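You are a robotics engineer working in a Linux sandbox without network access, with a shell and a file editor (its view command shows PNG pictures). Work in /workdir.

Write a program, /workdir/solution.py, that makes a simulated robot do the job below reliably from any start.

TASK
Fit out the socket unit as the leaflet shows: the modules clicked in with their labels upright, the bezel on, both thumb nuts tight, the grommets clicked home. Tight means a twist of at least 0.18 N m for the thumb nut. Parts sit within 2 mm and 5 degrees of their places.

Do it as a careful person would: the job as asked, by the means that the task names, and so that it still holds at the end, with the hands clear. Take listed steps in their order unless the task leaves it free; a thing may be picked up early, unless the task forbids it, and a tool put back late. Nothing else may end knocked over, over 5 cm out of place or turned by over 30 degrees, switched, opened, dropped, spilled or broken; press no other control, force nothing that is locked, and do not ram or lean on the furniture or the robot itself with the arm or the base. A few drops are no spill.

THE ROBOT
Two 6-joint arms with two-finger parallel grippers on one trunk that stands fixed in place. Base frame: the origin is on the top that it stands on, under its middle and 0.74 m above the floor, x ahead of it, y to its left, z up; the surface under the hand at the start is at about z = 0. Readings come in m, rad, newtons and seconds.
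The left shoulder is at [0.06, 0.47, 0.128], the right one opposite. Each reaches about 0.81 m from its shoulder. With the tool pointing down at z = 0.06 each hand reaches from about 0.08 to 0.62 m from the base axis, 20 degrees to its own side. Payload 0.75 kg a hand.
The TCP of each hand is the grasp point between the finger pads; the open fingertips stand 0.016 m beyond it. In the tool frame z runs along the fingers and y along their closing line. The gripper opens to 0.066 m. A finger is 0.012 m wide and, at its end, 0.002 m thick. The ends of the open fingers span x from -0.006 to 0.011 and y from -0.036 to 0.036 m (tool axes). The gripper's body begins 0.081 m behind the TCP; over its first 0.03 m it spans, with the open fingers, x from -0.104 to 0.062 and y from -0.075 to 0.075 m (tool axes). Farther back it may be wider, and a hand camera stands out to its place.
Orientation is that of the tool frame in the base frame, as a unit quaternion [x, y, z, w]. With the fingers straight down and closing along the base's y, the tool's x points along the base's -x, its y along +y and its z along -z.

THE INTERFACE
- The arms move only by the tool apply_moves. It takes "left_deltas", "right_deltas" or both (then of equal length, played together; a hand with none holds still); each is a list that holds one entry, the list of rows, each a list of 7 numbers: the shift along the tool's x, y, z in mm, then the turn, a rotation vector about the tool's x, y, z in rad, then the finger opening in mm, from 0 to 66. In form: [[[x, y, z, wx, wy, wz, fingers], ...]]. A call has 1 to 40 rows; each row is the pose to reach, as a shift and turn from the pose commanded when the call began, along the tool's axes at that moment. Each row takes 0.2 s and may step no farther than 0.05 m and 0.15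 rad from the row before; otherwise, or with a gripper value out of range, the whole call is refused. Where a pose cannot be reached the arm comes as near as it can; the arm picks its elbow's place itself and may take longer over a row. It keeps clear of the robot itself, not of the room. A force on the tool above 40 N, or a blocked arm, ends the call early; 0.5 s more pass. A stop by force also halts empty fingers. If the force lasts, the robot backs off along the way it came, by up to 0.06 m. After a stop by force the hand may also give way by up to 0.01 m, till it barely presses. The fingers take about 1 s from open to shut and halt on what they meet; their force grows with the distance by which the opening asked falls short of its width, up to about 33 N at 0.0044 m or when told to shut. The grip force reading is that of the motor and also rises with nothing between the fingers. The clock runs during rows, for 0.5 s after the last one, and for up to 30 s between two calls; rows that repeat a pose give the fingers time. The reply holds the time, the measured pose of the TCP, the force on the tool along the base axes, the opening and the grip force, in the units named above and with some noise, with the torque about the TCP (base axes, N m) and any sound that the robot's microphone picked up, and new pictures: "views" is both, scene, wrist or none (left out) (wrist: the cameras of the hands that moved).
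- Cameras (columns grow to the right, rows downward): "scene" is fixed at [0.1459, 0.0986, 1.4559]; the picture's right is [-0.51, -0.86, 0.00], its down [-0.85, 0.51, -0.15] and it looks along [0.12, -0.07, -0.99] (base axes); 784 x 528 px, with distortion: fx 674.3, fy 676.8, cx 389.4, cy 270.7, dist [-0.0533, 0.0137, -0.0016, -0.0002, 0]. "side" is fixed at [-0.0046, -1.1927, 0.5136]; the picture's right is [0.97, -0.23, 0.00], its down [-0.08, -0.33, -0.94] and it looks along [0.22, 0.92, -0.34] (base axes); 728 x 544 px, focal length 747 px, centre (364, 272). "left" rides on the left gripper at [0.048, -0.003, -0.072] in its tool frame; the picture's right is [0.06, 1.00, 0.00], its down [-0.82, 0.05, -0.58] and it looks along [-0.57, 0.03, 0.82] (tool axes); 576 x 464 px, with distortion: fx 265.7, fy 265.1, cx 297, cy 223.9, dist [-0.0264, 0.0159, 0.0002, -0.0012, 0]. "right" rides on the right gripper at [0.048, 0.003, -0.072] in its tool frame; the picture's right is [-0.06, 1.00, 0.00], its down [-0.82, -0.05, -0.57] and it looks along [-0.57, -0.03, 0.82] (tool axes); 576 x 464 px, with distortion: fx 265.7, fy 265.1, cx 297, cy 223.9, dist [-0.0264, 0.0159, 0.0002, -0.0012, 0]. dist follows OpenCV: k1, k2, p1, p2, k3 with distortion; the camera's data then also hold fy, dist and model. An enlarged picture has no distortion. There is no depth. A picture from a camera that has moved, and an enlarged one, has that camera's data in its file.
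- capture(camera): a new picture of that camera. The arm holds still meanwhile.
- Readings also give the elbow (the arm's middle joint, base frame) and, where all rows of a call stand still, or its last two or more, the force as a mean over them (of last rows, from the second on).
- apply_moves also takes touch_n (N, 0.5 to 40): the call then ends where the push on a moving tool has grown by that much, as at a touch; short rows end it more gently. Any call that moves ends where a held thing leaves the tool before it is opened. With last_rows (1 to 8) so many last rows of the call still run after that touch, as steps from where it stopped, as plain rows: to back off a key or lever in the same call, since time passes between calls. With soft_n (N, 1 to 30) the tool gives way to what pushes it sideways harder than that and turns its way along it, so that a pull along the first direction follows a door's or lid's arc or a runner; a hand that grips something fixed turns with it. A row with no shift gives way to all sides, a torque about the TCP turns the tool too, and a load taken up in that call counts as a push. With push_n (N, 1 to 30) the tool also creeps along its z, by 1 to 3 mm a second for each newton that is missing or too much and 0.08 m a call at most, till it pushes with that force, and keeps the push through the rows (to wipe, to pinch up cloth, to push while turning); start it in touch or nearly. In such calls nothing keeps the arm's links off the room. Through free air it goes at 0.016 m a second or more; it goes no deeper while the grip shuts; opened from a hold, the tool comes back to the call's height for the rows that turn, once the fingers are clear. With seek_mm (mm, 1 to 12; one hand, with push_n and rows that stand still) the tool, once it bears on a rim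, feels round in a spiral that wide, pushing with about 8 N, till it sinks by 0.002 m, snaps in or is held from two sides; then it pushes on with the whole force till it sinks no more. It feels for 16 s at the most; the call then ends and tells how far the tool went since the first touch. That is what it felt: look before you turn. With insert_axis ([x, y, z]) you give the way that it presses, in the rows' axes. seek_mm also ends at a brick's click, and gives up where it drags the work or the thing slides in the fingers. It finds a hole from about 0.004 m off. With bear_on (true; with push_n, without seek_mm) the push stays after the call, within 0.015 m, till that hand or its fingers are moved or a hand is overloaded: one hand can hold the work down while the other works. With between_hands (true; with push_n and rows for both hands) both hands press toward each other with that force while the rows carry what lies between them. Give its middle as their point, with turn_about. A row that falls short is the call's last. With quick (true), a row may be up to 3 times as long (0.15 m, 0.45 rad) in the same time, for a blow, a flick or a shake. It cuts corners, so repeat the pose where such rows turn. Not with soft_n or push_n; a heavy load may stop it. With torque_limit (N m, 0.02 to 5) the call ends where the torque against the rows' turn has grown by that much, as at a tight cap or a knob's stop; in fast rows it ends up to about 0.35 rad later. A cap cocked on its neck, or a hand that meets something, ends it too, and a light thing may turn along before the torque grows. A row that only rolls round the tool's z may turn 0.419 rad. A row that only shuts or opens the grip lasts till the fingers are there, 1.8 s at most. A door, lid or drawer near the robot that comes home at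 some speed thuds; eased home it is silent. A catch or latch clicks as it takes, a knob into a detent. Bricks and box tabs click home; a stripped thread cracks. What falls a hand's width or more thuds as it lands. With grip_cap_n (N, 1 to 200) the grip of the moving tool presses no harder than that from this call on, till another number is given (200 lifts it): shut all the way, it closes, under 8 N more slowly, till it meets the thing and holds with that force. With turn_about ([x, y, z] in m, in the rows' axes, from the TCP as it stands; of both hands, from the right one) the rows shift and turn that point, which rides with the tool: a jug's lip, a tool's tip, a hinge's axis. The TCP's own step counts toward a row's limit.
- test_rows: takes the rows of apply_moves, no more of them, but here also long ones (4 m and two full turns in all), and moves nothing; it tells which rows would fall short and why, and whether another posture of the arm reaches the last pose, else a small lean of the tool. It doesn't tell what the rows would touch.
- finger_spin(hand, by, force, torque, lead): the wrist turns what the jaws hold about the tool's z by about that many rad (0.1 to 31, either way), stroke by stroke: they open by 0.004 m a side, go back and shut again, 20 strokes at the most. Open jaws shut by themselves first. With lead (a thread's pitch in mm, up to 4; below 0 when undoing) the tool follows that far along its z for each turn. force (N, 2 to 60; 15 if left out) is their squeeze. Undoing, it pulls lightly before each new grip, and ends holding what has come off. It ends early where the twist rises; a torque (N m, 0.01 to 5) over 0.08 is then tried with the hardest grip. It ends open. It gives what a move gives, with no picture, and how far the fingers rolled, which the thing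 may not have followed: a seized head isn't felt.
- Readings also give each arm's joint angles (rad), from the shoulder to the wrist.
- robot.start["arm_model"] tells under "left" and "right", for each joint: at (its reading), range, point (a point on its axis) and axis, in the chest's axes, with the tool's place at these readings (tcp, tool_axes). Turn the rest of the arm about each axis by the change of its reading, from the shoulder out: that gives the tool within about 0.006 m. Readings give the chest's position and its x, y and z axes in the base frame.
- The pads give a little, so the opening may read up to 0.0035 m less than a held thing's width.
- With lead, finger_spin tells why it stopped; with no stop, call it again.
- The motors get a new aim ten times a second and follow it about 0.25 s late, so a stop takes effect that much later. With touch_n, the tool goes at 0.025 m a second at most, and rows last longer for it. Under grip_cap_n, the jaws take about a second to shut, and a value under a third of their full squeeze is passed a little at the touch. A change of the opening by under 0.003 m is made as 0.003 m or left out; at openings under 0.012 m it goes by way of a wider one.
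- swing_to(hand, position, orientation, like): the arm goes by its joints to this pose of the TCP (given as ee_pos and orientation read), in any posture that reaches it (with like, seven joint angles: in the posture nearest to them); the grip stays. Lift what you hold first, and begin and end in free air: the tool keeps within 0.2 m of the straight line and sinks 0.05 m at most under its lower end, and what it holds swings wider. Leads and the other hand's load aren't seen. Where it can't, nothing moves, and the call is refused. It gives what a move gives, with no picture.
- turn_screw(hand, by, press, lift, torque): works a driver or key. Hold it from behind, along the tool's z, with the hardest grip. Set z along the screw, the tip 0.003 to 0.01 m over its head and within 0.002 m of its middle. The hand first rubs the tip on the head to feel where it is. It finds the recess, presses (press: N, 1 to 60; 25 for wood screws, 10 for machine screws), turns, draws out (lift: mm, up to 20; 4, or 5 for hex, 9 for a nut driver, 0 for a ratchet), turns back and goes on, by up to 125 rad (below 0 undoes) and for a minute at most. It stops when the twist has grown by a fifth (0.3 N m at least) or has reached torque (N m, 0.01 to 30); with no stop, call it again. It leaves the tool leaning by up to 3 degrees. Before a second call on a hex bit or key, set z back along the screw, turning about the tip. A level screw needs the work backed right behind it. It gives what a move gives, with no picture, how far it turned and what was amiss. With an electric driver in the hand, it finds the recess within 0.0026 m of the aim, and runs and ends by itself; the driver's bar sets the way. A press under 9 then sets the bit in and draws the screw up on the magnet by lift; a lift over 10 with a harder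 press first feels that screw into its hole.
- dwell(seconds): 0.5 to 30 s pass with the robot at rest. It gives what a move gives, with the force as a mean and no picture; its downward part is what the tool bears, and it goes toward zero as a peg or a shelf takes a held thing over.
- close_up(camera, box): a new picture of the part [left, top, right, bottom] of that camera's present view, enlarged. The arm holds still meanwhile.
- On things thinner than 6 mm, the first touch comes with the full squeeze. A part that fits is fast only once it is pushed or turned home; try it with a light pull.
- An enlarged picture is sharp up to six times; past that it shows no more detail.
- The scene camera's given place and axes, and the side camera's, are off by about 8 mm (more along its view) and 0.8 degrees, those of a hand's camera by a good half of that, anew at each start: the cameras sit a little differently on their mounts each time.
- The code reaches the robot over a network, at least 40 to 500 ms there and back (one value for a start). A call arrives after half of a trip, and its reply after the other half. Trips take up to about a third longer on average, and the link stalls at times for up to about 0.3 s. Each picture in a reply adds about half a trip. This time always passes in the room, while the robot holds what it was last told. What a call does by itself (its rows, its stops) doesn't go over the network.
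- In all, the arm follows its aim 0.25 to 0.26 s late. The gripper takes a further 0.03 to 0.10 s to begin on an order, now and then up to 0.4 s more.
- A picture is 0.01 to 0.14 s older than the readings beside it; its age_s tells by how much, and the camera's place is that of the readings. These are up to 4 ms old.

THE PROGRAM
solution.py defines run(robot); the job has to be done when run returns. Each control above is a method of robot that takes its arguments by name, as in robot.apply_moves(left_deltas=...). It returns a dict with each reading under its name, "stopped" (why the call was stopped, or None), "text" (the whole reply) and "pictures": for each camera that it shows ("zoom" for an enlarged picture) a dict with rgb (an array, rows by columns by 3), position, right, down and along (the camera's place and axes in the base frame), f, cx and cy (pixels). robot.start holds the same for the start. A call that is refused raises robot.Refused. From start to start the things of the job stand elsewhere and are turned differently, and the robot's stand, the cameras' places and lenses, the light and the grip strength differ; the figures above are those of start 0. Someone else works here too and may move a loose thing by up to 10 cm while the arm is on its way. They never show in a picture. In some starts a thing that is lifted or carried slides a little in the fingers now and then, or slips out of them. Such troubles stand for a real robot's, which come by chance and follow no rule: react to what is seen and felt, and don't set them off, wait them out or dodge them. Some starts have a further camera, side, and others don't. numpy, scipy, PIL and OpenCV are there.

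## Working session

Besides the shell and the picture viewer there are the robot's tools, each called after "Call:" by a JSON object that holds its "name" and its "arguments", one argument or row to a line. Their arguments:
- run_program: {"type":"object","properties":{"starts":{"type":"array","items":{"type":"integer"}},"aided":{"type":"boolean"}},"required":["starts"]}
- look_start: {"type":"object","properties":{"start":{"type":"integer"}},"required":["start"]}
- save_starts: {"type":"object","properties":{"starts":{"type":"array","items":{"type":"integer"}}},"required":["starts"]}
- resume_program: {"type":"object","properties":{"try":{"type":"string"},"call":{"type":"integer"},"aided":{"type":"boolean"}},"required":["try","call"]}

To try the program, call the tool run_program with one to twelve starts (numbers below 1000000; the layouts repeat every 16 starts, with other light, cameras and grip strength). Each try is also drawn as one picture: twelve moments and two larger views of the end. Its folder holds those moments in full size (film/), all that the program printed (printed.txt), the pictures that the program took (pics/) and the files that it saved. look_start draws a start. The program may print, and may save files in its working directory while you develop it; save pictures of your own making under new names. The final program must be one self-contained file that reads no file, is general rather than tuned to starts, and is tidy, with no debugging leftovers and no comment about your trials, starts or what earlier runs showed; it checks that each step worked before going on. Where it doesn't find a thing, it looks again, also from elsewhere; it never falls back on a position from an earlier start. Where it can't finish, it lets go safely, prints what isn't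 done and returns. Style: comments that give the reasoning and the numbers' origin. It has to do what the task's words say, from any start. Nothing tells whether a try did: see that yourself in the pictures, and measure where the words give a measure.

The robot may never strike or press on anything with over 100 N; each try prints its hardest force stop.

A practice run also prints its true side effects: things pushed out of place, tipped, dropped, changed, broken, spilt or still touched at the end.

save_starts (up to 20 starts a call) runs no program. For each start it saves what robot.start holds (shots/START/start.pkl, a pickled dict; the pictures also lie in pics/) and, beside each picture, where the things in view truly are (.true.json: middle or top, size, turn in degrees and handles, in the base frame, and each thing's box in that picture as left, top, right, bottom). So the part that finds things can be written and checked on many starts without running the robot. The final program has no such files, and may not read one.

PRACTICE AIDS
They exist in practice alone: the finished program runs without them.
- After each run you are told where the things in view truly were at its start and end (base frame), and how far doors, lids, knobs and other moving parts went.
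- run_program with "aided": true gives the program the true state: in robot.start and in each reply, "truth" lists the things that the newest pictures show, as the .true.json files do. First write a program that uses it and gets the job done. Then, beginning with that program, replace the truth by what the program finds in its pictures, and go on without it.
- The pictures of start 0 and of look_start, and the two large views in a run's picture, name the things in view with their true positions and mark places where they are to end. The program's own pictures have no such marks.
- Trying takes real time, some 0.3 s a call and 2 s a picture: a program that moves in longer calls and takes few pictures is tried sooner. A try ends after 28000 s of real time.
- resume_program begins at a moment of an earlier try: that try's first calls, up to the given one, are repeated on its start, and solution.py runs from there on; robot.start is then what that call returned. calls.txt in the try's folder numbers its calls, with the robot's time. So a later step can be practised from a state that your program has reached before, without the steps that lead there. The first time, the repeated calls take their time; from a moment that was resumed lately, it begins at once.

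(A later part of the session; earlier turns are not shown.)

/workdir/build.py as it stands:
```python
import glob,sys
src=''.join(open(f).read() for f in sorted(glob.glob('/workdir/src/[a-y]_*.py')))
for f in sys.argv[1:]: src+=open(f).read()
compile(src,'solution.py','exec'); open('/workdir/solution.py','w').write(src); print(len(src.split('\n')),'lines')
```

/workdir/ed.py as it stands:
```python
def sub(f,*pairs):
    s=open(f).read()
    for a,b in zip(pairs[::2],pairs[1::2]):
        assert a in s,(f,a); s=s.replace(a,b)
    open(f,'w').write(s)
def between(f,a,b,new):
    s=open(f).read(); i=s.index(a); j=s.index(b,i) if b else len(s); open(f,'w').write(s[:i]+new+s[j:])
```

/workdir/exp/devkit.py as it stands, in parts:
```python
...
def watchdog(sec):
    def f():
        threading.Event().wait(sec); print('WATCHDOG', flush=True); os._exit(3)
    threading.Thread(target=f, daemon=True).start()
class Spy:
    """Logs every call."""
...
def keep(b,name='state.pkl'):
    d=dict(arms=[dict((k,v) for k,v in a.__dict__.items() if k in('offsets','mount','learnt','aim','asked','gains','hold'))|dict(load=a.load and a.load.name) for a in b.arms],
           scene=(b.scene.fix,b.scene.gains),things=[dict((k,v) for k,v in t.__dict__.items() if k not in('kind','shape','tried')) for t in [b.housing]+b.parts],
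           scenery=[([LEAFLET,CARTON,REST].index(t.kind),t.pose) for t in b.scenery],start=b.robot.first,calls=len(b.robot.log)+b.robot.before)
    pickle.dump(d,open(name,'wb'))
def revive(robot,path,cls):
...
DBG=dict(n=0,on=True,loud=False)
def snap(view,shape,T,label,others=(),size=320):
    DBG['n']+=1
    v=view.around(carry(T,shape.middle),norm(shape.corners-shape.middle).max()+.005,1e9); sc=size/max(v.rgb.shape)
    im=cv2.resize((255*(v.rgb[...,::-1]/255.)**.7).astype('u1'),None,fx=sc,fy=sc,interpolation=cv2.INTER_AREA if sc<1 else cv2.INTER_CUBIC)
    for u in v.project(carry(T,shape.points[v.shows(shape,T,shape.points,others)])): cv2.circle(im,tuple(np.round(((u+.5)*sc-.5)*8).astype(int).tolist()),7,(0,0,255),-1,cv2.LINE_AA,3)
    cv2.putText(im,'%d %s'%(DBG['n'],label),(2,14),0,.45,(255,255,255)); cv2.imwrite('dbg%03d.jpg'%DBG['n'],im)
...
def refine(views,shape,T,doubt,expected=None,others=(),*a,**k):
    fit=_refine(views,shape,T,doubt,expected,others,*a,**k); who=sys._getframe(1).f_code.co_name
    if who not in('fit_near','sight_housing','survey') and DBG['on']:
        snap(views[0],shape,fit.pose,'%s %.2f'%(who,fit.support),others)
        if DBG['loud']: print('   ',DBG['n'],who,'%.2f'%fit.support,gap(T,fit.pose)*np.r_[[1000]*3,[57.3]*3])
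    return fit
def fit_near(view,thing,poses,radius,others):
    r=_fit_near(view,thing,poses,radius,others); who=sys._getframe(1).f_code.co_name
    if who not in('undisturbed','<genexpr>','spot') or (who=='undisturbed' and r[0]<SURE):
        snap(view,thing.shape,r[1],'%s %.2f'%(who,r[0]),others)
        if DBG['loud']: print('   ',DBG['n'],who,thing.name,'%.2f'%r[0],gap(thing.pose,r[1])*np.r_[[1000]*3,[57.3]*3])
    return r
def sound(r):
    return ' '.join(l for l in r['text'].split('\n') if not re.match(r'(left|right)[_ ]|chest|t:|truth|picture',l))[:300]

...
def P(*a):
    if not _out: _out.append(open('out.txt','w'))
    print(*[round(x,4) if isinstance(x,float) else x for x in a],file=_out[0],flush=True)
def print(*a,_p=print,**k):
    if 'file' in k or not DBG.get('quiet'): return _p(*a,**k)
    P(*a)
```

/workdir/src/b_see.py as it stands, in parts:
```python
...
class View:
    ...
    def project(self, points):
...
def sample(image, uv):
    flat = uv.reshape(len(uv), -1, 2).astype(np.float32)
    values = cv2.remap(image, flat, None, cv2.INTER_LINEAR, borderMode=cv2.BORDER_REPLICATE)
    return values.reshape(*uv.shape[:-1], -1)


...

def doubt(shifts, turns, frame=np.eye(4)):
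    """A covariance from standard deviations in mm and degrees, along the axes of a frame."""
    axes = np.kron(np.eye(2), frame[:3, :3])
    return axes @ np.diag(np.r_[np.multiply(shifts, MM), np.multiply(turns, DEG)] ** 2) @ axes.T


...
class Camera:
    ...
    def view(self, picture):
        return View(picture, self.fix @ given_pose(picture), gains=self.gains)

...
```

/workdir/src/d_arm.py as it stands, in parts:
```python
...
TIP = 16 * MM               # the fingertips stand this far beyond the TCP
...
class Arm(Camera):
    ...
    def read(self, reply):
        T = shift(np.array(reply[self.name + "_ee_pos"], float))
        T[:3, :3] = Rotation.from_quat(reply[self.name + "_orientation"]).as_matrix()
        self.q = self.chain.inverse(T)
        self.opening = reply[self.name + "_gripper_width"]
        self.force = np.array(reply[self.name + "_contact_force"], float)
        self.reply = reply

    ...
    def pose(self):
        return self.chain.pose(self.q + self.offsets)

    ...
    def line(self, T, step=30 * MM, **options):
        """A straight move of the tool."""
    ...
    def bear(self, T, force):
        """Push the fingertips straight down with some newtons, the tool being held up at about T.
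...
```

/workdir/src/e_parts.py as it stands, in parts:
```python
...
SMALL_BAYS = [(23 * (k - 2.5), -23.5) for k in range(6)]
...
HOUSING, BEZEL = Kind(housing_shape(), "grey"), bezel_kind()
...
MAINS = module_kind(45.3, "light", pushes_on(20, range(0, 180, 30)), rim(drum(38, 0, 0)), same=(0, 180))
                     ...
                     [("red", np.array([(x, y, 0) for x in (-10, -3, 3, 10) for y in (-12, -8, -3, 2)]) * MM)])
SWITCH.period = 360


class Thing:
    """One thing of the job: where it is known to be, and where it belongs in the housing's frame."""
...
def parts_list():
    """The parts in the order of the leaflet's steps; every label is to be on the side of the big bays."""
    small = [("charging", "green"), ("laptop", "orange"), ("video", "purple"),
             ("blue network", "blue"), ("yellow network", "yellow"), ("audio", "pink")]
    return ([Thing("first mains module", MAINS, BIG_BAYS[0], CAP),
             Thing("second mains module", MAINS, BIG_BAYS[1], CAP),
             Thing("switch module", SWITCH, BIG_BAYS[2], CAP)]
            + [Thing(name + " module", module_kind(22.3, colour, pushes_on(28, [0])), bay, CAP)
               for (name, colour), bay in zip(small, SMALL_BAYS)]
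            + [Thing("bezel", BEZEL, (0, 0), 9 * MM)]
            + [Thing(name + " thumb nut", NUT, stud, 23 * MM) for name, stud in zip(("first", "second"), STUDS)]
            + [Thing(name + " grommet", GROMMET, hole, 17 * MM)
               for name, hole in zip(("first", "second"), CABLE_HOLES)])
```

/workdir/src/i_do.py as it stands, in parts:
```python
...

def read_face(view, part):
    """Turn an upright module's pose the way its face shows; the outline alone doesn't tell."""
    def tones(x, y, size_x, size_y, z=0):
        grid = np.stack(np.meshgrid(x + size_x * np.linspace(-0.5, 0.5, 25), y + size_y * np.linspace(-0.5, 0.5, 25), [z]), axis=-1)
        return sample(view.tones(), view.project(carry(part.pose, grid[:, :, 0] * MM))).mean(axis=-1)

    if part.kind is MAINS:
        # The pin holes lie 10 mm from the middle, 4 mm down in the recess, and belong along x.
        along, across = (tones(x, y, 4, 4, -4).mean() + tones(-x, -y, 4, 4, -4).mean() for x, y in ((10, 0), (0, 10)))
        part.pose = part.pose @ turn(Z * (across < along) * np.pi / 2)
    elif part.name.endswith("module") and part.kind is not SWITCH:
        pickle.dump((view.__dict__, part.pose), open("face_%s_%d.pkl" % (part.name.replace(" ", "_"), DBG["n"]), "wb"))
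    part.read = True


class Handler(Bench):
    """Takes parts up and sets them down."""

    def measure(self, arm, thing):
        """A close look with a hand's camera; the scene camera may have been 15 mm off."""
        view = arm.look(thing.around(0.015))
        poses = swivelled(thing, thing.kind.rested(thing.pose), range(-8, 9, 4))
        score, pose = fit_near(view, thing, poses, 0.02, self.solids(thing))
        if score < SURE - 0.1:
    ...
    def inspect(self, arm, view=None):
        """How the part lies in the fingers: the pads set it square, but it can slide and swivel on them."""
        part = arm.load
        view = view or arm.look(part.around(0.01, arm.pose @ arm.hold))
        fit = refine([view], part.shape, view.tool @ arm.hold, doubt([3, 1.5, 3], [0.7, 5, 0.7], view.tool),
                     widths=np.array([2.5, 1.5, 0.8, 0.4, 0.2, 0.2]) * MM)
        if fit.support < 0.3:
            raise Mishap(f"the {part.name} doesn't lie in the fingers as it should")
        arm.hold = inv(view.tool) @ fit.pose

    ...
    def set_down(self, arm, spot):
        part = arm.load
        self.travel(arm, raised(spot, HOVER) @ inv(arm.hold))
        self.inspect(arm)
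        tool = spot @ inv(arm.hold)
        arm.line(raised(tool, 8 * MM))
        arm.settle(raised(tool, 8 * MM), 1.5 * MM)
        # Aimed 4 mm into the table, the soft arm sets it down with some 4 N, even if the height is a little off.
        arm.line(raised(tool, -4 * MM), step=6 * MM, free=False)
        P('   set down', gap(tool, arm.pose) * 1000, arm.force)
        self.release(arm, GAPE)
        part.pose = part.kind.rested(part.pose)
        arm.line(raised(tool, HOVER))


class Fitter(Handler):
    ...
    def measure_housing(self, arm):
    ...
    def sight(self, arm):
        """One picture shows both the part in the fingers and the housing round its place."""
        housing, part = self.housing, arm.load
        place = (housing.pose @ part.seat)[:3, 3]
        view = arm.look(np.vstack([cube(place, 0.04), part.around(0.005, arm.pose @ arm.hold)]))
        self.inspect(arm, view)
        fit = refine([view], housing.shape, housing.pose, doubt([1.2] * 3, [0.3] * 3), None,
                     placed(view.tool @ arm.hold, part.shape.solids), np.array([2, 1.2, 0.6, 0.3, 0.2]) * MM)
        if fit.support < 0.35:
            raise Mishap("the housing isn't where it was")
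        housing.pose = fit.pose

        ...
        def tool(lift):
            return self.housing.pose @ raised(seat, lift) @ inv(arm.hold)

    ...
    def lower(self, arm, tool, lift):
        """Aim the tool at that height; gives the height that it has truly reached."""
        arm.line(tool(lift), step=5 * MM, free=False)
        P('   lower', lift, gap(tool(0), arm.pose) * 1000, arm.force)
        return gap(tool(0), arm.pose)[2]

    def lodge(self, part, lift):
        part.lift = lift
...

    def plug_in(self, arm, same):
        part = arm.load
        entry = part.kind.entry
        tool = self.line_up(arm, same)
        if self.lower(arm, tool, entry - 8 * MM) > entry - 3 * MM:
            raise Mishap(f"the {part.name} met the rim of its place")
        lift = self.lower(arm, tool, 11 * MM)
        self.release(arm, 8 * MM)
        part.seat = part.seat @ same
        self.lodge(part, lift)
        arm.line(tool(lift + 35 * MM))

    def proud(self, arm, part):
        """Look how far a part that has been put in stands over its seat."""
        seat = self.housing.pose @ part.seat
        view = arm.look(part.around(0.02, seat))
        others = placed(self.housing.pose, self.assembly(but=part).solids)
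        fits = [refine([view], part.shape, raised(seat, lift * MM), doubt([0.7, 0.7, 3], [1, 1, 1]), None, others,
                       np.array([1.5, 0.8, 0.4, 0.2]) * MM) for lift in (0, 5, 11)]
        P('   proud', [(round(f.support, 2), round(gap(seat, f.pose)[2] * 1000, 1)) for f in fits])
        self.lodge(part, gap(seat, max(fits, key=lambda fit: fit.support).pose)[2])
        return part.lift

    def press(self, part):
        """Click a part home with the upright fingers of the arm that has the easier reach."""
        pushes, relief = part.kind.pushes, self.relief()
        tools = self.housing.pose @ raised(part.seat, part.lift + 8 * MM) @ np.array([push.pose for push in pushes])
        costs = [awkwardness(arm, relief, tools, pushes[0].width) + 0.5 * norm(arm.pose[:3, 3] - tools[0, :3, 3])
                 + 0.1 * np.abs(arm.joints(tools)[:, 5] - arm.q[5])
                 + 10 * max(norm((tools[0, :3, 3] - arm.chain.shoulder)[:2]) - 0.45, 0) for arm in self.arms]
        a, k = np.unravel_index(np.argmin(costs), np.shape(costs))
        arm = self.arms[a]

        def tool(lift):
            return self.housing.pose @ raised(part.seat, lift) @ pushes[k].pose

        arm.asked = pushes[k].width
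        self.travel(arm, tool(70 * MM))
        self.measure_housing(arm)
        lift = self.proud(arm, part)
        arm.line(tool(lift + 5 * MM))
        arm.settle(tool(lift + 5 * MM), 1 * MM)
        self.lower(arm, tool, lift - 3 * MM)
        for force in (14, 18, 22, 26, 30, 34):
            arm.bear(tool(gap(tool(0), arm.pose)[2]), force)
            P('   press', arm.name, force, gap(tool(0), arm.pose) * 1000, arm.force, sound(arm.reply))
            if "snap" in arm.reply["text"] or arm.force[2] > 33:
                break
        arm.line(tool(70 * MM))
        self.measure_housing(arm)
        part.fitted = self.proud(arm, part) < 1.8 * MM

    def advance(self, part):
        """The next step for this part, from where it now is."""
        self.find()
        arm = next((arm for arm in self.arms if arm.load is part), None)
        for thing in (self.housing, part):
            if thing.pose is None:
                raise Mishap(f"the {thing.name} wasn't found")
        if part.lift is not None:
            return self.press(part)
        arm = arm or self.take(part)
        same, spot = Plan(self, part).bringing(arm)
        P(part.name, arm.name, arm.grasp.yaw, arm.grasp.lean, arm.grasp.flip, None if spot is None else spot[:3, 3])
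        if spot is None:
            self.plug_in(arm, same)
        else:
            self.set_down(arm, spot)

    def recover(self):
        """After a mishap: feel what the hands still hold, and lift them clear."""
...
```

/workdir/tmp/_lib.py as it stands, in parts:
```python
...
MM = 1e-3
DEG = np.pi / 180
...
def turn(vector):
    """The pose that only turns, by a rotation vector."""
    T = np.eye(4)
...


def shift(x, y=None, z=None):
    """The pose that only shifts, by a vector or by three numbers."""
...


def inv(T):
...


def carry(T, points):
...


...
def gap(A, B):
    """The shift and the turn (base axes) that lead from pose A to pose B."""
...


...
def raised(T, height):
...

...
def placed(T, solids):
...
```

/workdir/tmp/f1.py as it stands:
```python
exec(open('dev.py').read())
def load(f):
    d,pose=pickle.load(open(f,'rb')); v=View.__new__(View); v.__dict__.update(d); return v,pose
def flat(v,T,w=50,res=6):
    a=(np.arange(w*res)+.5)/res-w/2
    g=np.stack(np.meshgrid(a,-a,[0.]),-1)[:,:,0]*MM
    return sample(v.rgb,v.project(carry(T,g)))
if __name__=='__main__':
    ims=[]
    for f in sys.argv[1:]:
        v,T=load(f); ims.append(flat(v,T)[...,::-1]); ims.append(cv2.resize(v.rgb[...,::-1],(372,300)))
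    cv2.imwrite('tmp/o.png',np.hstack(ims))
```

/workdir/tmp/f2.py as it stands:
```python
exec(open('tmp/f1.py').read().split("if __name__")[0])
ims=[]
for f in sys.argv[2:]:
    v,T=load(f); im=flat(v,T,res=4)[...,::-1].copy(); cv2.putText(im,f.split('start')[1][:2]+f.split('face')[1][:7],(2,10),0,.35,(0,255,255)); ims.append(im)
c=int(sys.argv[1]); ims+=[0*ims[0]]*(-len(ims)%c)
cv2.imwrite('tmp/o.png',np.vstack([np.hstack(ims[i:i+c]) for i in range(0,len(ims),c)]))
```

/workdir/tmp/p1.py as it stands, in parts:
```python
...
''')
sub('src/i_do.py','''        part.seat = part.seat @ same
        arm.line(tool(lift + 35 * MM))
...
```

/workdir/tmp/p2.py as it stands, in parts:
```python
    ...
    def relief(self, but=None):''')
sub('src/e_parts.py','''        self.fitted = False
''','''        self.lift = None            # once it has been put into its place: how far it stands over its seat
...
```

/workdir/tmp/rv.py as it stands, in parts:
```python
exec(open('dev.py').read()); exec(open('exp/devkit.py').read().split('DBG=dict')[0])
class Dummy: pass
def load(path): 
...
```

```bash
cd /workdir && cut -c1-150 runs/016_start16/out.txt | grep -v "lined 0.04\|press.* 14 \|press.* 18 " | head -120
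```

```text
   grip 0.0439 0.0448
first mains module left 0 12 1 None
   lined 0.033 0.0006
   lower 0.022 [ 0.29 -0.06 21.95 -0.42 -2.81  0.08] [ 1.8 -4.5  4.6]
   lower 0.011 [ 0.32 -0.66 16.36 -3.23 -3.78  0.97] [ 0.2 -5.3 11. ]
   proud [(np.float64(0.37), np.float64(5.6)), (np.float64(0.37), np.float64(13.5)), (np.float64(0.7), np.float64(20.2))]
   lower 0.0172 [ 0.26 -0.05 18.19 -3.02 -0.53 -0.33] [0.8 1.  7.9]
   press right 22 [ -0.79  -1.11   0.27 -14.77   4.66  -2.14] [ 2.8  7.4 13.6] heard: snap
   proud [(np.float64(0.41), np.float64(4.4)), (np.float64(0.76), np.float64(2.7)), (np.float64(0.76), np.float64(2.7))]
   proud [(np.float64(0.78), np.float64(1.1)), (np.float64(0.77), np.float64(1.1)), (np.float64(0.77), np.float64(1.2))]
   lower -0.0019 [ 0.09 -0.5   0.31 -0.47 -1.01  3.08] [ 1.2  2.6 10. ]
   press right 22 [ 0.1  -0.09 -0.29  1.4  -0.23  3.04] [ 0.4  0.8 26.6] 
   press right 26 [ 0.12 -0.12 -0.32  0.22 -2.94  2.93] [ 1.6  4.1 32.4] 
   press right 30 [ 0.02 -0.12 -0.42  0.2  -2.96  2.92] [ 2.2  5.6 37.5] 
   proud [(np.float64(0.76), np.float64(0.4)), (np.float64(0.76), np.float64(0.4)), (np.float64(0.76), np.float64(0.5))]
DONE first mains module True 138 39
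   grip 0.0439 0.0448
second mains module left 0 0 1 None
   lined 0.033 0.0006
   lower 0.022 [-0.14 -0.22 22.38 -8.03 -0.64 -7.57] [ 1.  -3.1  4.3]
   lower 0.011 [-0.27 -0.48 15.78 -5.58  0.55 -1.97] [-0.7 -1.3  7.2]
   proud [(np.float64(0.34), np.float64(1.7)), (np.float64(0.61), np.float64(15.7)), (np.float64(0.61), np.float64(15.7))]
   lower 0.0127 [-0.03  0.24 13.74  0.8  -1.34 -0.46] [-0.3 -0.9  5. ]
   press right 22 [-0.52 -0.64 10.07 -3.19  0.43  4.84] [ 0.8 -1.7 26.4] 
   press right 26 [-0.52 -0.84  9.57 -3.2   0.4   4.77] [ 1.5  2.5 29.5] 
   press right 30 [-0.61 -0.84  9.27 -3.22  0.38  4.73] [ 2.   6.3 35.8] 
   proud [(np.float64(0.69), np.float64(10.7)), (np.float64(0.68), np.float64(10.7)), (np.float64(0.68), np.float64(10.8))]
   proud [(np.float64(0.68), np.float64(10.5)), (np.float64(0.69), np.float64(10.5)), (np.float64(0.68), np.float64(10.5))]
   lower 0.0075 [ 0.71  0.46  9.53  0.98 -0.46 -1.32] [ 1.6  3.  12.1]
   press right 22 [ 0.53  0.36  9.21  3.77 -0.85 -1.44] [ 2.7  9.5 29. ] 
   press right 26 [ 0.53  0.36  9.11  3.77 -0.85 -1.46] [ 2.2  9.  32.6] 
   press right 30 [-0.03  0.01 -0.08 -8.47  4.59 -0.55] [ 3.9 11.6 19.5] heard: snap
   proud [(np.float64(0.75), np.float64(0.5)), (np.float64(0.75), np.float64(0.6)), (np.float64(0.74), np.float64(0.6))]
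DONE second mains module True 194 88
   grip 0.0439 0.0448
switch module left 0 0 1 None
   lined 0.033 0.0004
   lower 0.022 [-0.08  0.2  23.93 -4.44 -1.68  1.88] [ 0.8 -2.6  2.4]
   lower 0.011 [ 0.05 -0.06 15.82 -6.22 -0.72 -1.11] [ 0.4 -1.1  7.7]
   proud [(np.float64(0.33), np.float64(5.4)), (np.float64(0.58), np.float64(13.3)), (np.float64(0.7), np.float64(14.2))]
   lower 0.0112 [ 0.66 -0.41 13.4   5.93 -3.86 -2.02] [ 0.8 -0.4  6.4]
   press right 22 [ 0.23 -0.15  0.02 -7.23  0.98 -0.38] [ 1.7  9.7 28.6] heard: snap
   proud [(np.float64(0.74), np.float64(0.1)), (np.float64(0.71), np.float64(-0.4)), (np.float64(0.7), np.float64(-0.4))]
DONE switch module True 239 127
   grip 0.0438 0.0448
charging module right 0 -90 0 [ 0.13 -0.19  0.01]
   set down [ 0.18  0.2  -0.66  0.79 -1.59 -5.35] [-2.2 -5.2 22.3]
   grip 0.0439 0.0448
charging module right 0 -57 0 [ 0.15 -0.2   0.04]
   set down [-0.03 -0.1  -0.13 -5.04 -6.7   4.33] [-2.9  1.3 11.6]
   grip 0.0214 0.0223
charging module right 90 0 0 None
Trying anew: the housing isn't where it was.
charging module right 90 0 0 None
   lined 0.033 0.0005
   lower 0.022 [ 0.44 -0.46 21.84  0.85  1.1   0.5 ] [-0.1  1.8  3.7]
   lower 0.011 [ 0.28 -0.41 12.64  1.02 -5.72  3.63] [ 0.8 -0.2  7.9]
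   proud [(np.float64(0.46), np.float64(0.8)), (np.float64(0.57), np.float64(13.9)), (np.float64(0.81), np.float64(12.6))]
   lower 0.0096 [-0.61  0.64 11.12  3.08  0.51  1.58] [1.  3.2 9. ]
   press right 22 [-0.79  0.42 -0.57 -3.5   0.41  4.77] [ 3.6  9.1 30.7] heard: snap
   proud [(np.float64(0.71), np.float64(0.7)), (np.float64(0.71), np.float64(0.7)), (np.float64(0.37), np.float64(3.1))]
DONE charging module True 320 195
   grip 0.0438 0.0448
laptop module right 0 -57 0 [ 0.35 -0.15  0.04]
   set down [-0.18  0.56  0.65  8.18  6.95 -6.75] [3.3 0.  8.8]
   grip 0.0214 0.0223
laptop module right 90 0 1 None
   lined 0.033 0.0006
   lower 0.022 [ 1.02  0.47 31.68 10.47 -2.46 -0.44] [-1.8 -3.2 20.4]
Trying anew: the laptop module met the rim of its place.
laptop module right 90 0 1 None
   lined 0.033 0.0004
   lower 0.022 [ 0.46  0.3  29.8   5.82 -6.03  1.54] [ 0.1 -1.  15.5]
Trying anew: the laptop module met the rim of its place.
laptop module right 90 0 1 None
   lined 0.033 0.0005
   lower 0.022 [-0.1  -1.12 21.43 -4.82  0.89 -2.92] [1.5 2.3 3. ]
   lower 0.011 [-0.   -1.   12.21 -3.1   1.34 -2.18] [0.7 0.8 7.6]
   proud [(np.float64(0.32), np.float64(9.7)), (np.float64(0.58), np.float64(13.9)), (np.float64(0.83), np.float64(12.8))]
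   lower 0.0098 [-0.1  -0.21 11.35 -1.05  2.01 -5.11] [1.2 3.1 9.7]
   proud [(np.float64(0.84), np.float64(2.1)), (np.float64(0.84), np.float64(2.1)), (np.float64(0.84), np.float64(2.2))]
   proud [(np.float64(0.84), np.float64(2.0)), (np.float64(0.84), np.float64(2.1)), (np.float64(0.84), np.float64(2.2))]
   lower -0.001 [-0.44 -0.36  0.75 -0.9  -0.03  3.48] [-1.1 -2.3  7.1]
   press right 22 [-0.92 -0.16  0.05 -0.98 -0.09  3.4 ] [ 1.4  4.4 29.6] 
   press right 26 [-0.92 -0.16 -0.05 -0.99 -0.09  3.39] [-3.4 -5.7 28.8] 
   press right 30 [-0.91 -0.18 -0.07 -1.81 -2.    3.33] [ 0.3  0.8 36.7] 
   proud [(np.float64(0.84), np.float64(1.2)), (np.float64(0.83), np.float64(1.3)), (np.float64(0.84), np.float64(1.3))]
DONE laptop module True 442 285
   grip 0.0438 0.0448
video module left 0 -62 0 [0.25 0.2  0.04]
   set down [ 0.36 -0.88  0.41 -5.71 -1.64  4.95] [ 2.1  0.  12.8]
   grip 0.0438 0.0448
video module left 0 0 1 None
   lined 0.033 0.0006
   lower 0.022 [-0.17 -0.56 23.58  0.56 -3.35  0.63] [ 4.1 -8.2  2. ]
   lower 0.011 [-0.24 -0.2  13.07 -5.68 -2.78 -3.75] [ 1.5 -4.1  6.8]
   proud [(np.float64(0.43), np.float64(11.3)), (np.float64(0.52), np.float64(13.9)), (np.float64(0.78), np.float64(12.9))]
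   lower 0.0099 [ 0.47 -0.47 12.25 -1.56 -0.02  1.1 ] [0.6 0.9 7.3]
   proud [(np.float64(0.78), np.float64(2.0)), (np.float64(0.78), np.float64(2.1)), (np.float64(0.78), np.float64(2.3))]
   proud [(np.float64(0.77), np.float64(1.9)), (np.float64(0.78), np.float64(2.0)), (np.float64(0.78), np.float64(2.3))]
   lower -0.001 [-0.22  0.59  0.48 -0.34 -0.1   1.04] [-0.1  3.   6.9]
   press right 22 [-0.47  0.9  -0.37  7.86 -1.31  2.59] [ 2.6  8.3 28.4] 
   press right 26 [-0.57  0.9  -0.37  7.85 -1.32  2.58] [ 0.5  2.9 31.2] 
   press right 30 [-0.57  0.9  -0.37  7.85 -1.32  2.58] [ 0.9  2.7 36.3] 
   proud [(np.float64(0.78), np.float64(1.0)), (np.float64(0.78), np.float64(1.1)), (np.float64(0.77), np.float64(1.2))]
DONE video module True 521 351
   grip 0.0438 0.0448
blue network module right 0 -90 0 [ 0.13 -0.19  0.01]
   set down [ 0.56  0.83 -0.83  4.86  1.25  0.03] [-0.5 -2.6 20.3]
   grip 0.0438 0.0448
blue network module right 0 -57 0 [ 0.35 -0.2   0.04]
   set down [ 0.81 -0.29  0.73  3.53 -1.57 -2.59] [-2.4 -0.4 10.7]
   grip 0.0438 0.0448
blue network module right 0 0 1 None
   lined 0.033 0.0005
   lower 0.022 [-0.26  0.08 21.9   1.26 -3.08 -1.74] [-0.1  1.7  4.2]
   lower 0.011 [-0.04 -0.36 15.23  3.59  2.35 -2.43] [-1.4 -0.3  9.1]
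   proud [(np.float64(0.33), np.float64(13.8)), (np.float64(0.48), np.float64(14.7)), (np.float64(0.79), np.float64(15.3))]
   lower 0.0123 [ 0.46  0.12 14.7   2.96 -1.57 -3.13] [ 0.4 -2.8  5.1]
   press right 22 [ 0.66 -0.43  0.22 -0.09  1.28 -2.78] [ 3.1 11.3 29. ] heard: snap
```

```bash
cd /workdir && tail -22 runs/016_start16/out.txt | cut -c1-150 | grep -v "proud\|lined\|grip"; ls runs/016_start16/face*; python tmp/f2.py 6 runs/016_start16/face_*.pkl
```

```text
audio module right 90 0 1 None
   lower 0.022 [ 0.33 -0.11 29.8   4.34  2.49  1.42] [ 1.2  0.6 18.1]
Trying anew: the audio module met the rim of its place.
audio module right 90 0 1 None
   lower 0.022 [ 0.07 -0.35 30.1  -1.44 -0.59  0.33] [-1.2 -1.4 18.2]
Trying anew: the audio module met the rim of its place.
audio module right 90 0 1 None
   lower 0.022 [ 0.33 -0.58 20.89 -1.71 -1.34  3.52] [1.6 1.8 5. ]
   lower 0.011 [ 0.3  -0.66 12.78 -2.07 -1.75 -6.38] [1.5 1.1 8.3]
   lower 0.0098 [ 0.17 -0.81 12.71 -3.63  0.14 -0.48] [ 1.6 -1.8  8.3]
   press left 14 [-0.14 -0.29 10.11 -1.07  1.37 -0.75] [ 0.4 -1.7 17.7] 
   press left 18 [-0.38 -0.26  2.92  3.19  1.99  4.83] [  3.2 -12.9  15.5] 
   press left 22 [-0.11 -0.47  0.55  1.76 -1.59 -0.  ] [ 1.4 -7.1 27.8] heard: snap
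DONE audio module True 761 562
runs/016_start16/face_audio_module_214.pkl
runs/016_start16/face_blue_network_module_176.pkl
runs/016_start16/face_charging_module_72.pkl
runs/016_start16/face_laptop_module_99.pkl
runs/016_start16/face_video_module_146.pkl
runs/016_start16/face_yellow_network_module_195.pkl
```

View /workdir/tmp/o.png

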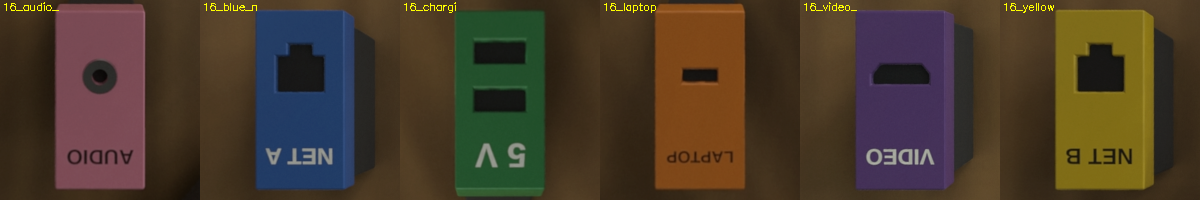

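```bash
cd /workdir && grep -n -A14 "^laptop module right 90" runs/016_start16/out.txt | tail -12 | cut -c1-140 | sed 's/np.float64//g'; python - <<'E'
import pickle,numpy as np
L=pickle.load(open('/workdir/runs/016_start16/log.pkl','rb'))
last=None
for i,(n,k,r,dt) in enumerate(L):
    for t in r.get('truth') or []:
        if 'laptop' in t['name']:
            s=(tuple(t['centre']),t.get('yaw'))
            if s!=last: print(i,n,s, {a:b for a,b in t.items() if a not in('centre','yaw','name','box','size')} if last is None else ''); last=s
E
python tools_mont.py tmp/o.png 5 .9 $(ls runs/016_start16/dbg* | sed -n '73,77p;100,114p')
```

```text
96-   lower 0.022 [-0.1  -1.12 21.43 -4.82  0.89 -2.92] [1.5 2.3 3. ]
97-   lower 0.011 [-0.   -1.   12.21 -3.1   1.34 -2.18] [0.7 0.8 7.6]
98-   proud [((0.32), (9.7)), ((0.58), (13.9)), ((0.83), (12.8))]
99-   lower 0.0098 [-0.1  -0.21 11.35 -1.05  2.01 -5.11] [1.2 3.1 9.7]
100-   press right 14 [ 0.02 -0.5   9.14 -1.02  1.98 -2.82] [ 1.9  7.2 18.7] 
101-   press right 18 [ -0.15  -1.18   0.81 -10.38   5.43  -1.6 ] [ 2.2  4.6 12.6] heard: snap
102-   proud [((0.84), (2.1)), ((0.84), (2.1)), ((0.84), (2.2))]
103-   proud [((0.84), (2.0)), ((0.84), (2.1)), ((0.84), (2.2))]
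104-   lower -0.001 [-0.44 -0.36  0.75 -0.9  -0.03  3.48] [-1.1 -2.3  7.1]
105-   press right 14 [-0.63 -0.35  0.25  1.73  1.08  3.4 ] [ 2.1  4.5 19.3] 
106-   press right 18 [-0.82 -0.16  0.05 -0.97 -0.08  3.4 ] [ 1.9  5.4 25.7] 
107-   press right 22 [-0.92 -0.16  0.05 -0.98 -0.09  3.4 ] [ 1.4  4.4 29.6] 
0 dwell ((0.476, -0.189, 0.011), 85.0) {'tilt': 87, 'foot_top_z': [-0.002, 0.023]}
243 apply_moves ((0.475, -0.189, 0.011), 84.0) 
244 apply_moves ((0.475, -0.189, 0.065), 84.0) 
246 apply_moves ((0.426, -0.17, 0.121), -137.0) 
247 apply_moves ((0.38, -0.16, 0.124), -75.0) 
248 apply_moves ((0.355, -0.15, 0.075), -29.0) 
250 apply_moves ((0.354, -0.15, 0.027), -29.0) 
251 apply_moves ((0.354, -0.148, 0.02), -29.0) 
260 apply_moves ((0.354, -0.148, 0.019), -29.0) 
261 apply_moves ((0.355, -0.146, 0.074), -29.0) 
263 apply_moves ((0.246, -0.051, 0.099), -40.0) 
265 apply_moves ((0.248, -0.052, 0.075), -39.0) 
267 apply_moves ((0.249, -0.051, 0.078), -39.0) 
268 apply_moves ((0.248, -0.052, 0.065), -40.0) 
269 apply_moves ((0.249, -0.051, 0.067), -40.0) 
270 apply_moves ((0.249, -0.051, 0.065), -40.0) 
271 apply_moves ((0.249, -0.051, 0.066), -40.0) 
272 apply_moves ((0.247, -0.051, 0.067), -39.0) 
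273 apply_moves ((0.248, -0.052, 0.067), -39.0) 
274 apply_moves ((0.249, -0.05, 0.067), -40.0) 
276 apply_moves ((0.249, -0.051, 0.067), -40.0) 
277 apply_moves ((0.247, -0.051, 0.068), -39.0) 
279 apply_moves ((0.248, -0.05, 0.066), -39.0) 
281 apply_moves ((0.25, -0.049, 0.063), -40.0) 
282 apply_moves ((0.251, -0.048, 0.064), -40.0) 
283 apply_moves ((0.251, -0.048, 0.063), -40.0) 
285 apply_moves ((0.251, -0.049, 0.107), -40.0) 
286 apply_moves ((0.25, -0.049, 0.095), -41.0) 
287 capture ((0.25, -0.049, 0.094), -41.0) 
288 apply_moves ((0.248, -0.051, 0.077), -40.0) 
290 apply_moves ((0.248, -0.052, 0.067), -40.0) 
291 apply_moves ((0.248, -0.051, 0.067), -40.0) 
293 apply_moves ((0.247, -0.051, 0.066), -40.0) 
294 close_up ((0.247, -0.052, 0.066), -40.0) 
295 apply_moves ((0.247, -0.051, 0.066), -39.0) 
296 apply_moves ((0.247, -0.052, 0.066), -40.0) 
297 apply_moves ((0.248, -0.052, 0.066), -40.0) 
298 apply_moves ((0.249, -0.051, 0.066), -40.0) 
299 apply_moves ((0.249, -0.051, 0.063), -39.0) 
301 apply_moves ((0.248, -0.05, 0.109), -39.0) 
302 apply_moves ((0.248, -0.052, 0.099), -39.0) 
303 capture ((0.248, -0.052, 0.099), -40.0) 
304 apply_moves ((0.249, -0.053, 0.075), -40.0) 
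305 apply_moves ((0.248, -0.051, 0.075), -39.0) 
307 apply_moves ((0.247, -0.052, 0.076), -39.0) 
308 apply_moves ((0.248, -0.052, 0.068), -40.0) 
309 close_up ((0.247, -0.052, 0.067), -40.0) 
310 apply_moves ((0.249, -0.05, 0.067), -40.0) 
312 apply_moves ((0.247, -0.051, 0.067), -39.0) 
313 apply_moves ((0.249, -0.05, 0.065), -39.0) 
314 apply_moves ((0.248, -0.05, 0.068), -40.0) 
315 apply_moves ((0.249, -0.051, 0.067), -40.0) 
316 apply_moves ((0.248, -0.052, 0.065), -39.0) 
318 apply_moves ((0.249, -0.05, 0.066), -40.0) 
319 apply_moves ((0.249, -0.05, 0.065), -40.0) 
320 apply_moves ((0.248, -0.049, 0.066), -40.0) 
321 apply_moves ((0.248, -0.05, 0.066), -40.0) 
322 close_up ((0.248, -0.05, 0.066), -39.0) 
323 apply_moves ((0.247, -0.052, 0.068), -39.0) 
324 apply_moves ((0.248, -0.052, 0.067), -39.0) 
325 apply_moves ((0.247, -0.053, 0.056), -40.0) 
326 apply_moves ((0.248, -0.052, 0.047), -40.0) 
337 apply_moves ((0.248, -0.052, 0.046), -40.0) 
338 apply_moves ((0.248, -0.053, 0.044), -40.0) 
339 apply_moves ((0.248, -0.053, 0.036), -40.0) 
340 apply_moves ((0.248, -0.053, 0.035), -40.0) 
351 apply_moves ((0.248, -0.052, 0.035), -40.0) 
352 apply_moves ((0.248, -0.052, 0.034), -40.0) 
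393 apply_moves ((0.248, -0.052, 0.035), -40.0) 
```

View /workdir/tmp/o.png

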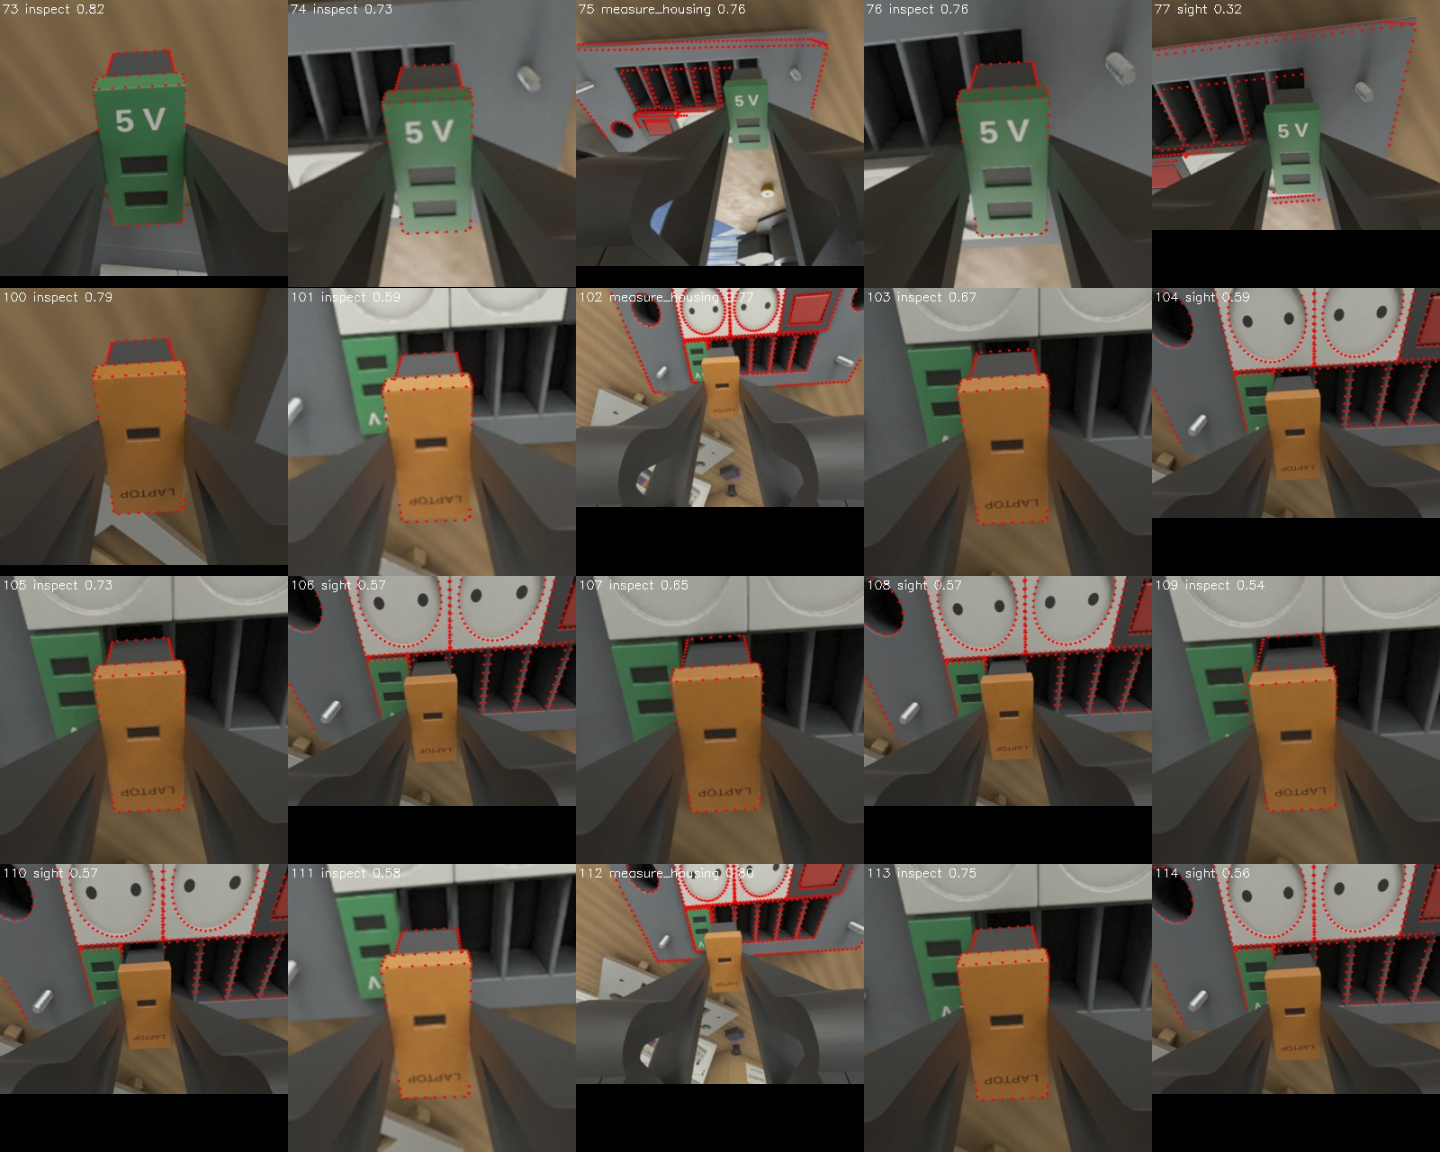

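```bash
cd /workdir && cat > tmp/p3.py <<'E'
exec(open('ed.py').read())
sub('src/b_see.py','''def doubt(shifts''','''def track(view, shape, T, doubt, others=(), starts=()):
    """Fit a shape that has probably stayed at T; starts are other poses from which to try.

    A wide search can be led astray by edges behind the thing, so it has to fit clearly better.
    """
    close = refine([view], shape, T, doubt, None, others, np.array([0.5, 0.3, 0.2, 0.2]) * MM)
    wide = max((refine([view], shape, start, doubt, start, others, np.geomspace(2, 0.2, 5) * MM)
                for start in [T, *(starts if close.support < 0.6 else ())]), key=lambda fit: fit.support)
    return wide if wide.support > close.support + 0.04 else close


def doubt(shifts''')
between('src/i_do.py','def read_face','class Handler','''def read_face(view, part):
    """Turn an upright module's pose the way its face shows, for its outline doesn't tell."""
    def darkest(x, y, z):
        """The darker tones in a square of 7 mm round a point of the face."""
        grid = np.array([(x + dx, y + dy, z) for dx in np.arange(-3.5, 4, 0.5) for dy in np.arange(-3.5, 4, 0.5)])
        return np.percentile(sample(view.tones(), view.project(carry(part.pose, grid * MM))).max(axis=-1), 12)

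    if part.kind is MAINS:
        # The pin holes lie 10 mm from the middle, 4 mm down in the recess, and belong along x.
        right, wrong = ((darkest(x, y, -4) + darkest(-x, -y, -4)) / 2 for x, y in ((10, 0), (0, 10)))
        angle = np.pi / 2
    elif part.kind.colour in LABELLED:
        # The port lies about 7 mm from the middle, and the label farther out on the other side.
        right, wrong, angle = darkest(0, -7, 0), darkest(0, 7, 0), np.pi
    else:
        right, wrong, angle = 0, 1, 0
    P('   face', part.name, float(right), float(wrong))
    if wrong < right:
        part.pose = part.pose @ turn(Z * angle)
    part.read = abs(right - wrong) > 0.2


''')
sub('src/e_parts.py','''    small = [("charging", "green"), ("laptop", "orange"), ("video", "purple"),
             ("blue network", "blue"), ("yellow network", "yellow"), ("audio", "pink")]
''','','''for (name, colour), bay in zip(small, SMALL_BAYS)]''','''for (colour, name), bay in zip(LABELLED.items(), SMALL_BAYS)]''',
'''SWITCH.period = 360
''','''SWITCH.period = 360
LABELLED = {"green": "charging", "orange": "laptop", "purple": "video",
            "blue": "blue network", "yellow": "yellow network", "pink": "audio"}
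''')
between('src/i_do.py','        fit = refine([view], part.shape, view.tool @ arm.hold','        if fit.support < 0.3:','''        pads = view.tool @ shift(Z * (TIP - 4 * MM))
        starts = [pads @ shift(0, 0, slide * MM) @ turn(Y * swivel * DEG) @ inv(pads) @ view.tool @ arm.hold
                  for slide, swivel in ((3, 0), (-3, 0), (0, 10), (0, -10), (0, 22), (0, -22))]
        fit = track(view, part.shape, view.tool @ arm.hold, doubt([3, 1.5, 3], [0.7, 5, 0.7], view.tool), (), starts)
''')
between('src/i_do.py','        fit = refine([view], housing.shape, housing.pose, doubt([1.2]','        if fit.support < 0.35:','''        fit = track(view, housing.shape, housing.pose, doubt([1.2] * 3, [0.3] * 3),
                    placed(view.tool @ arm.hold, part.shape.solids),
                    [shift(2.5 * MM * side * axis) @ housing.pose for axis in (X, Y, Z) for side in (-1, 1)])
''')
between('src/i_do.py','        for force in (14, 18, 22, 26, 30, 34):','    def advance','''        # The click comes at 18 to 35 N as read; one more push after it seats the part fully.
        clicked = False
        for force in range(13, 40, 3):
            arm.bear(tool(gap(tool(0), arm.pose)[2]), force)
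            P('   press', arm.name, force, gap(tool(0), arm.pose) * 1000, arm.force, sound(arm.reply))
            if clicked or arm.force[2] > 34.5:
                break
            clicked = "snap" in arm.reply["text"]
        down = gap(tool(0), arm.pose)[2] < 2 * MM
        arm.line(tool(70 * MM))
        self.lodge(part, 0.0 if down else part.lift)
        self.measure_housing(arm)
        part.fitted = self.proud(arm, part) < 2.5 * MM and down
        if part.fitted:
            self.lodge(part, 0.0)

''')
sub('src/i_do.py','''        # Aimed 4 mm into the table, the soft arm sets it down with some 4 N, even if the height is a little off.
        arm.line(raised(tool, -4 * MM)''','''        # The height is right to a millimetre, and aimed 3 mm deeper, the soft arm presses with about 10 N.
        arm.line(raised(tool, -3 * MM)''')
sub('src/i_do.py','lift = self.lower(arm, tool, 11 * MM)','lift = self.lower(arm, tool, 6 * MM if part.kind is BEZEL else 11 * MM)')
sub('src/i_do.py',"[(round(f.support, 2), round(gap(seat, f.pose)[2] * 1000, 1)) for f in fits]","np.array([(f.support, gap(seat, f.pose)[2] * 1000) for f in fits]).ravel()")
sub('exp/devkit.py',"if who not in('fit_near','sight_housing','survey') and DBG['on']:","if who not in('fit_near','sight_housing','survey','track','<genexpr>','<listcomp>') and DBG['on']:")
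sub('exp/devkit.py',"def fit_near(view,thing","""_track=track
def track(view,shape,T,doubt,others=(),starts=()):
    fit=_track(view,shape,T,doubt,others,starts); who=sys._getframe(1).f_code.co_name
    if DBG['on']: snap(view,shape,fit.pose,'%s %.2f'%(who,fit.support),others)
    if DBG['loud']: print('   ',DBG['n'],who,'%.2f'%fit.support,gap(T,fit.pose)*np.r_[[1000]*3,[57.3]*3])
    return fit
def fit_near(view,thing""")
E
python tmp/p3.py; cat > exp/e6.py <<'E'
def tr(robot,key):
    return [(t['centre'],t.get('yaw'),t.get('tilt')) for t in robot.latest if t['name']==key]
def run(robot):
    watchdog(600); robot=Spy(robot); DBG['quiet']=DBG['loud']=True; t0=time.time()
    b=revive(robot,'/workdir/runs/016_start16/state8.pkl',Fitter)
    for p in b.parts[:9]: b.lodge(p,0.)
    try:
        p=b.bezel
        for k in range(3):
            try: b.advance(p)
            except Mishap as e: print(repr(e)); b.recover()
            print(tr(robot,'bezel'),tr(robot,'socket unit housing'))
            if p.lift is not None: break
        arm=min(b.arms,key=lambda a:a.pose[2,3]); arm.line(raised(arm.pose,.03)); b.measure_housing(arm); b.proud(arm,p)
        keep(b); print(len(robot.log)+robot.before)
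    finally: pickle.dump(robot.log,open('log.pkl','wb'))
E
python build.py exp/devkit.py exp/e6.py
```

```text
1855 lines
```

Call:
{"name": "resume_program", "arguments": {
  "try": "016_start16",
  "call": 761,
  "aided": true
}}

```text
start 16: the program ran to its end; ended at 1347 s after 21 calls; force stops 0; side effects: unit bezel is still touched; picture: runs/017_start16/film.png
truly, at the start (base frame, m): socket unit housing middle [0.206, -0.048, 0.033], turned 140.0 degrees; bezel middle [0.458, 0.002, 0.019], turned -80.0 degrees; mains socket module middle [0.275, 0.257, 0.02], turned -133.0 degrees; mains socket module middle [0.38, 0.399, 0.02], turned -103.0 degrees; switch module middle [0.354, 0.246, 0.02], turned 59.0 degrees; charging module middle [0.387, -0.336, 0.011], turned -89.0 degrees; laptop module middle [0.476, -0.189, 0.011], turned 85.0 degrees; video module middle [0.458, 0.206, 0.011], turned -99.0 degrees; network module middle [0.241, -0.355, 0.011], turned 166.0 degrees; network module middle [0.248, -0.265, 0.011], turned -1.0 degrees; audio module middle [0.463, -0.319, 0.011], turned -67.0 degrees; thumb nut middle [0.127, -0.274, 0.007], turned 79.0 degrees; cable grommet middle [0.527, 0.295, 0.014], turned -19.0 degrees; thumb nut middle [0.42, -0.388, 0.007], turned 173.0 degrees; cable grommet middle [0.294, 0.121, 0.014], turned 79.0 degrees; bezel rest middle [0.458, 0.002, 0.007], turned -80.0 degrees
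truly, at the end (base frame, m): socket unit housing middle [0.206, -0.048, 0.033], turned 140.0 degrees; bezel middle [0.447, -0.01, 0.144], turned -80.0 degrees; mains socket module middle [0.227, -0.096, 0.035], turned 140.0 degrees; mains socket module middle [0.191, -0.067, 0.035], turned 140.0 degrees; switch module middle [0.156, -0.037, 0.035], turned 140.0 degrees; charging module middle [0.266, -0.067, 0.035], turned -40.0 degrees; laptop module middle [0.248, -0.052, 0.035], turned -40.0 degrees; video module middle [0.23, -0.038, 0.035], turned -40.0 degrees; network module middle [0.212, -0.023, 0.035], turned -40.0 degrees; network module middle [0.195, -0.008, 0.035], turned -40.0 degrees; audio module middle [0.177, 0.006, 0.035], turned -40.0 degrees; thumb nut middle [0.127, -0.274, 0.007], turned 79.0 degrees; cable grommet middle [0.527, 0.295, 0.014], turned -19.0 degrees; thumb nut middle [0.42, -0.388, 0.007], turned 173.0 degrees; cable grommet middle [0.294, 0.121, 0.014], turned 79.0 degrees; bezel rest middle [0.458, 0.002, 0.007], turned -80.0 degrees
```

```bash
cd /workdir && cut -c1-170 runs/017_start16/out.txt; python tools_mont.py tmp/o.png 4 1 $(ls runs/017_start16/dbg* | head -12)
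```

```text
    1 measure bezel 0.86 [ 1.39 -1.15 -1.34 -0.14 -0.23 -0.13]
   face bezel 0.0 1.0
   grip 0.0204 0.021
    2 inspect 0.78 [-0.23 -0.    2.34  0.41 -0.2   0.01]
Mishap('no place was found for the bezel')
[([0.455, 0.001, 0.107], -80.0, 1)] [([0.206, -0.048, 0.033], 140.0, 0)]
Mishap('no place was found for the bezel')
[([0.454, -0.001, 0.142], -80.0, 2)] [([0.206, -0.048, 0.033], 140.0, 0)]
Mishap('no place was found for the bezel')
[([0.453, -0.001, 0.141], -80.0, 2)] [([0.206, -0.048, 0.033], 140.0, 0)]
    3 inspect 0.67 [ 0.04 -0.13 -0.28 -0.15  0.23  0.03]
    4 measure_housing housing 0.59 [-2.26 -0.39  1.13  0.29  0.16 -0.4 ]
    5 proud 0.25 [ 0.18  1.95 -0.46 -0.98 -2.76 -0.91]
    6 proud 0.33 [ 0.32  0.06  3.57  0.54 -0.51  0.15]
    7 proud 0.38 [-0.68 -1.68  0.07 -1.57  1.95  0.93]
   proud [ 0.25 -0.46  0.33  8.57  0.38 11.07]
782
```

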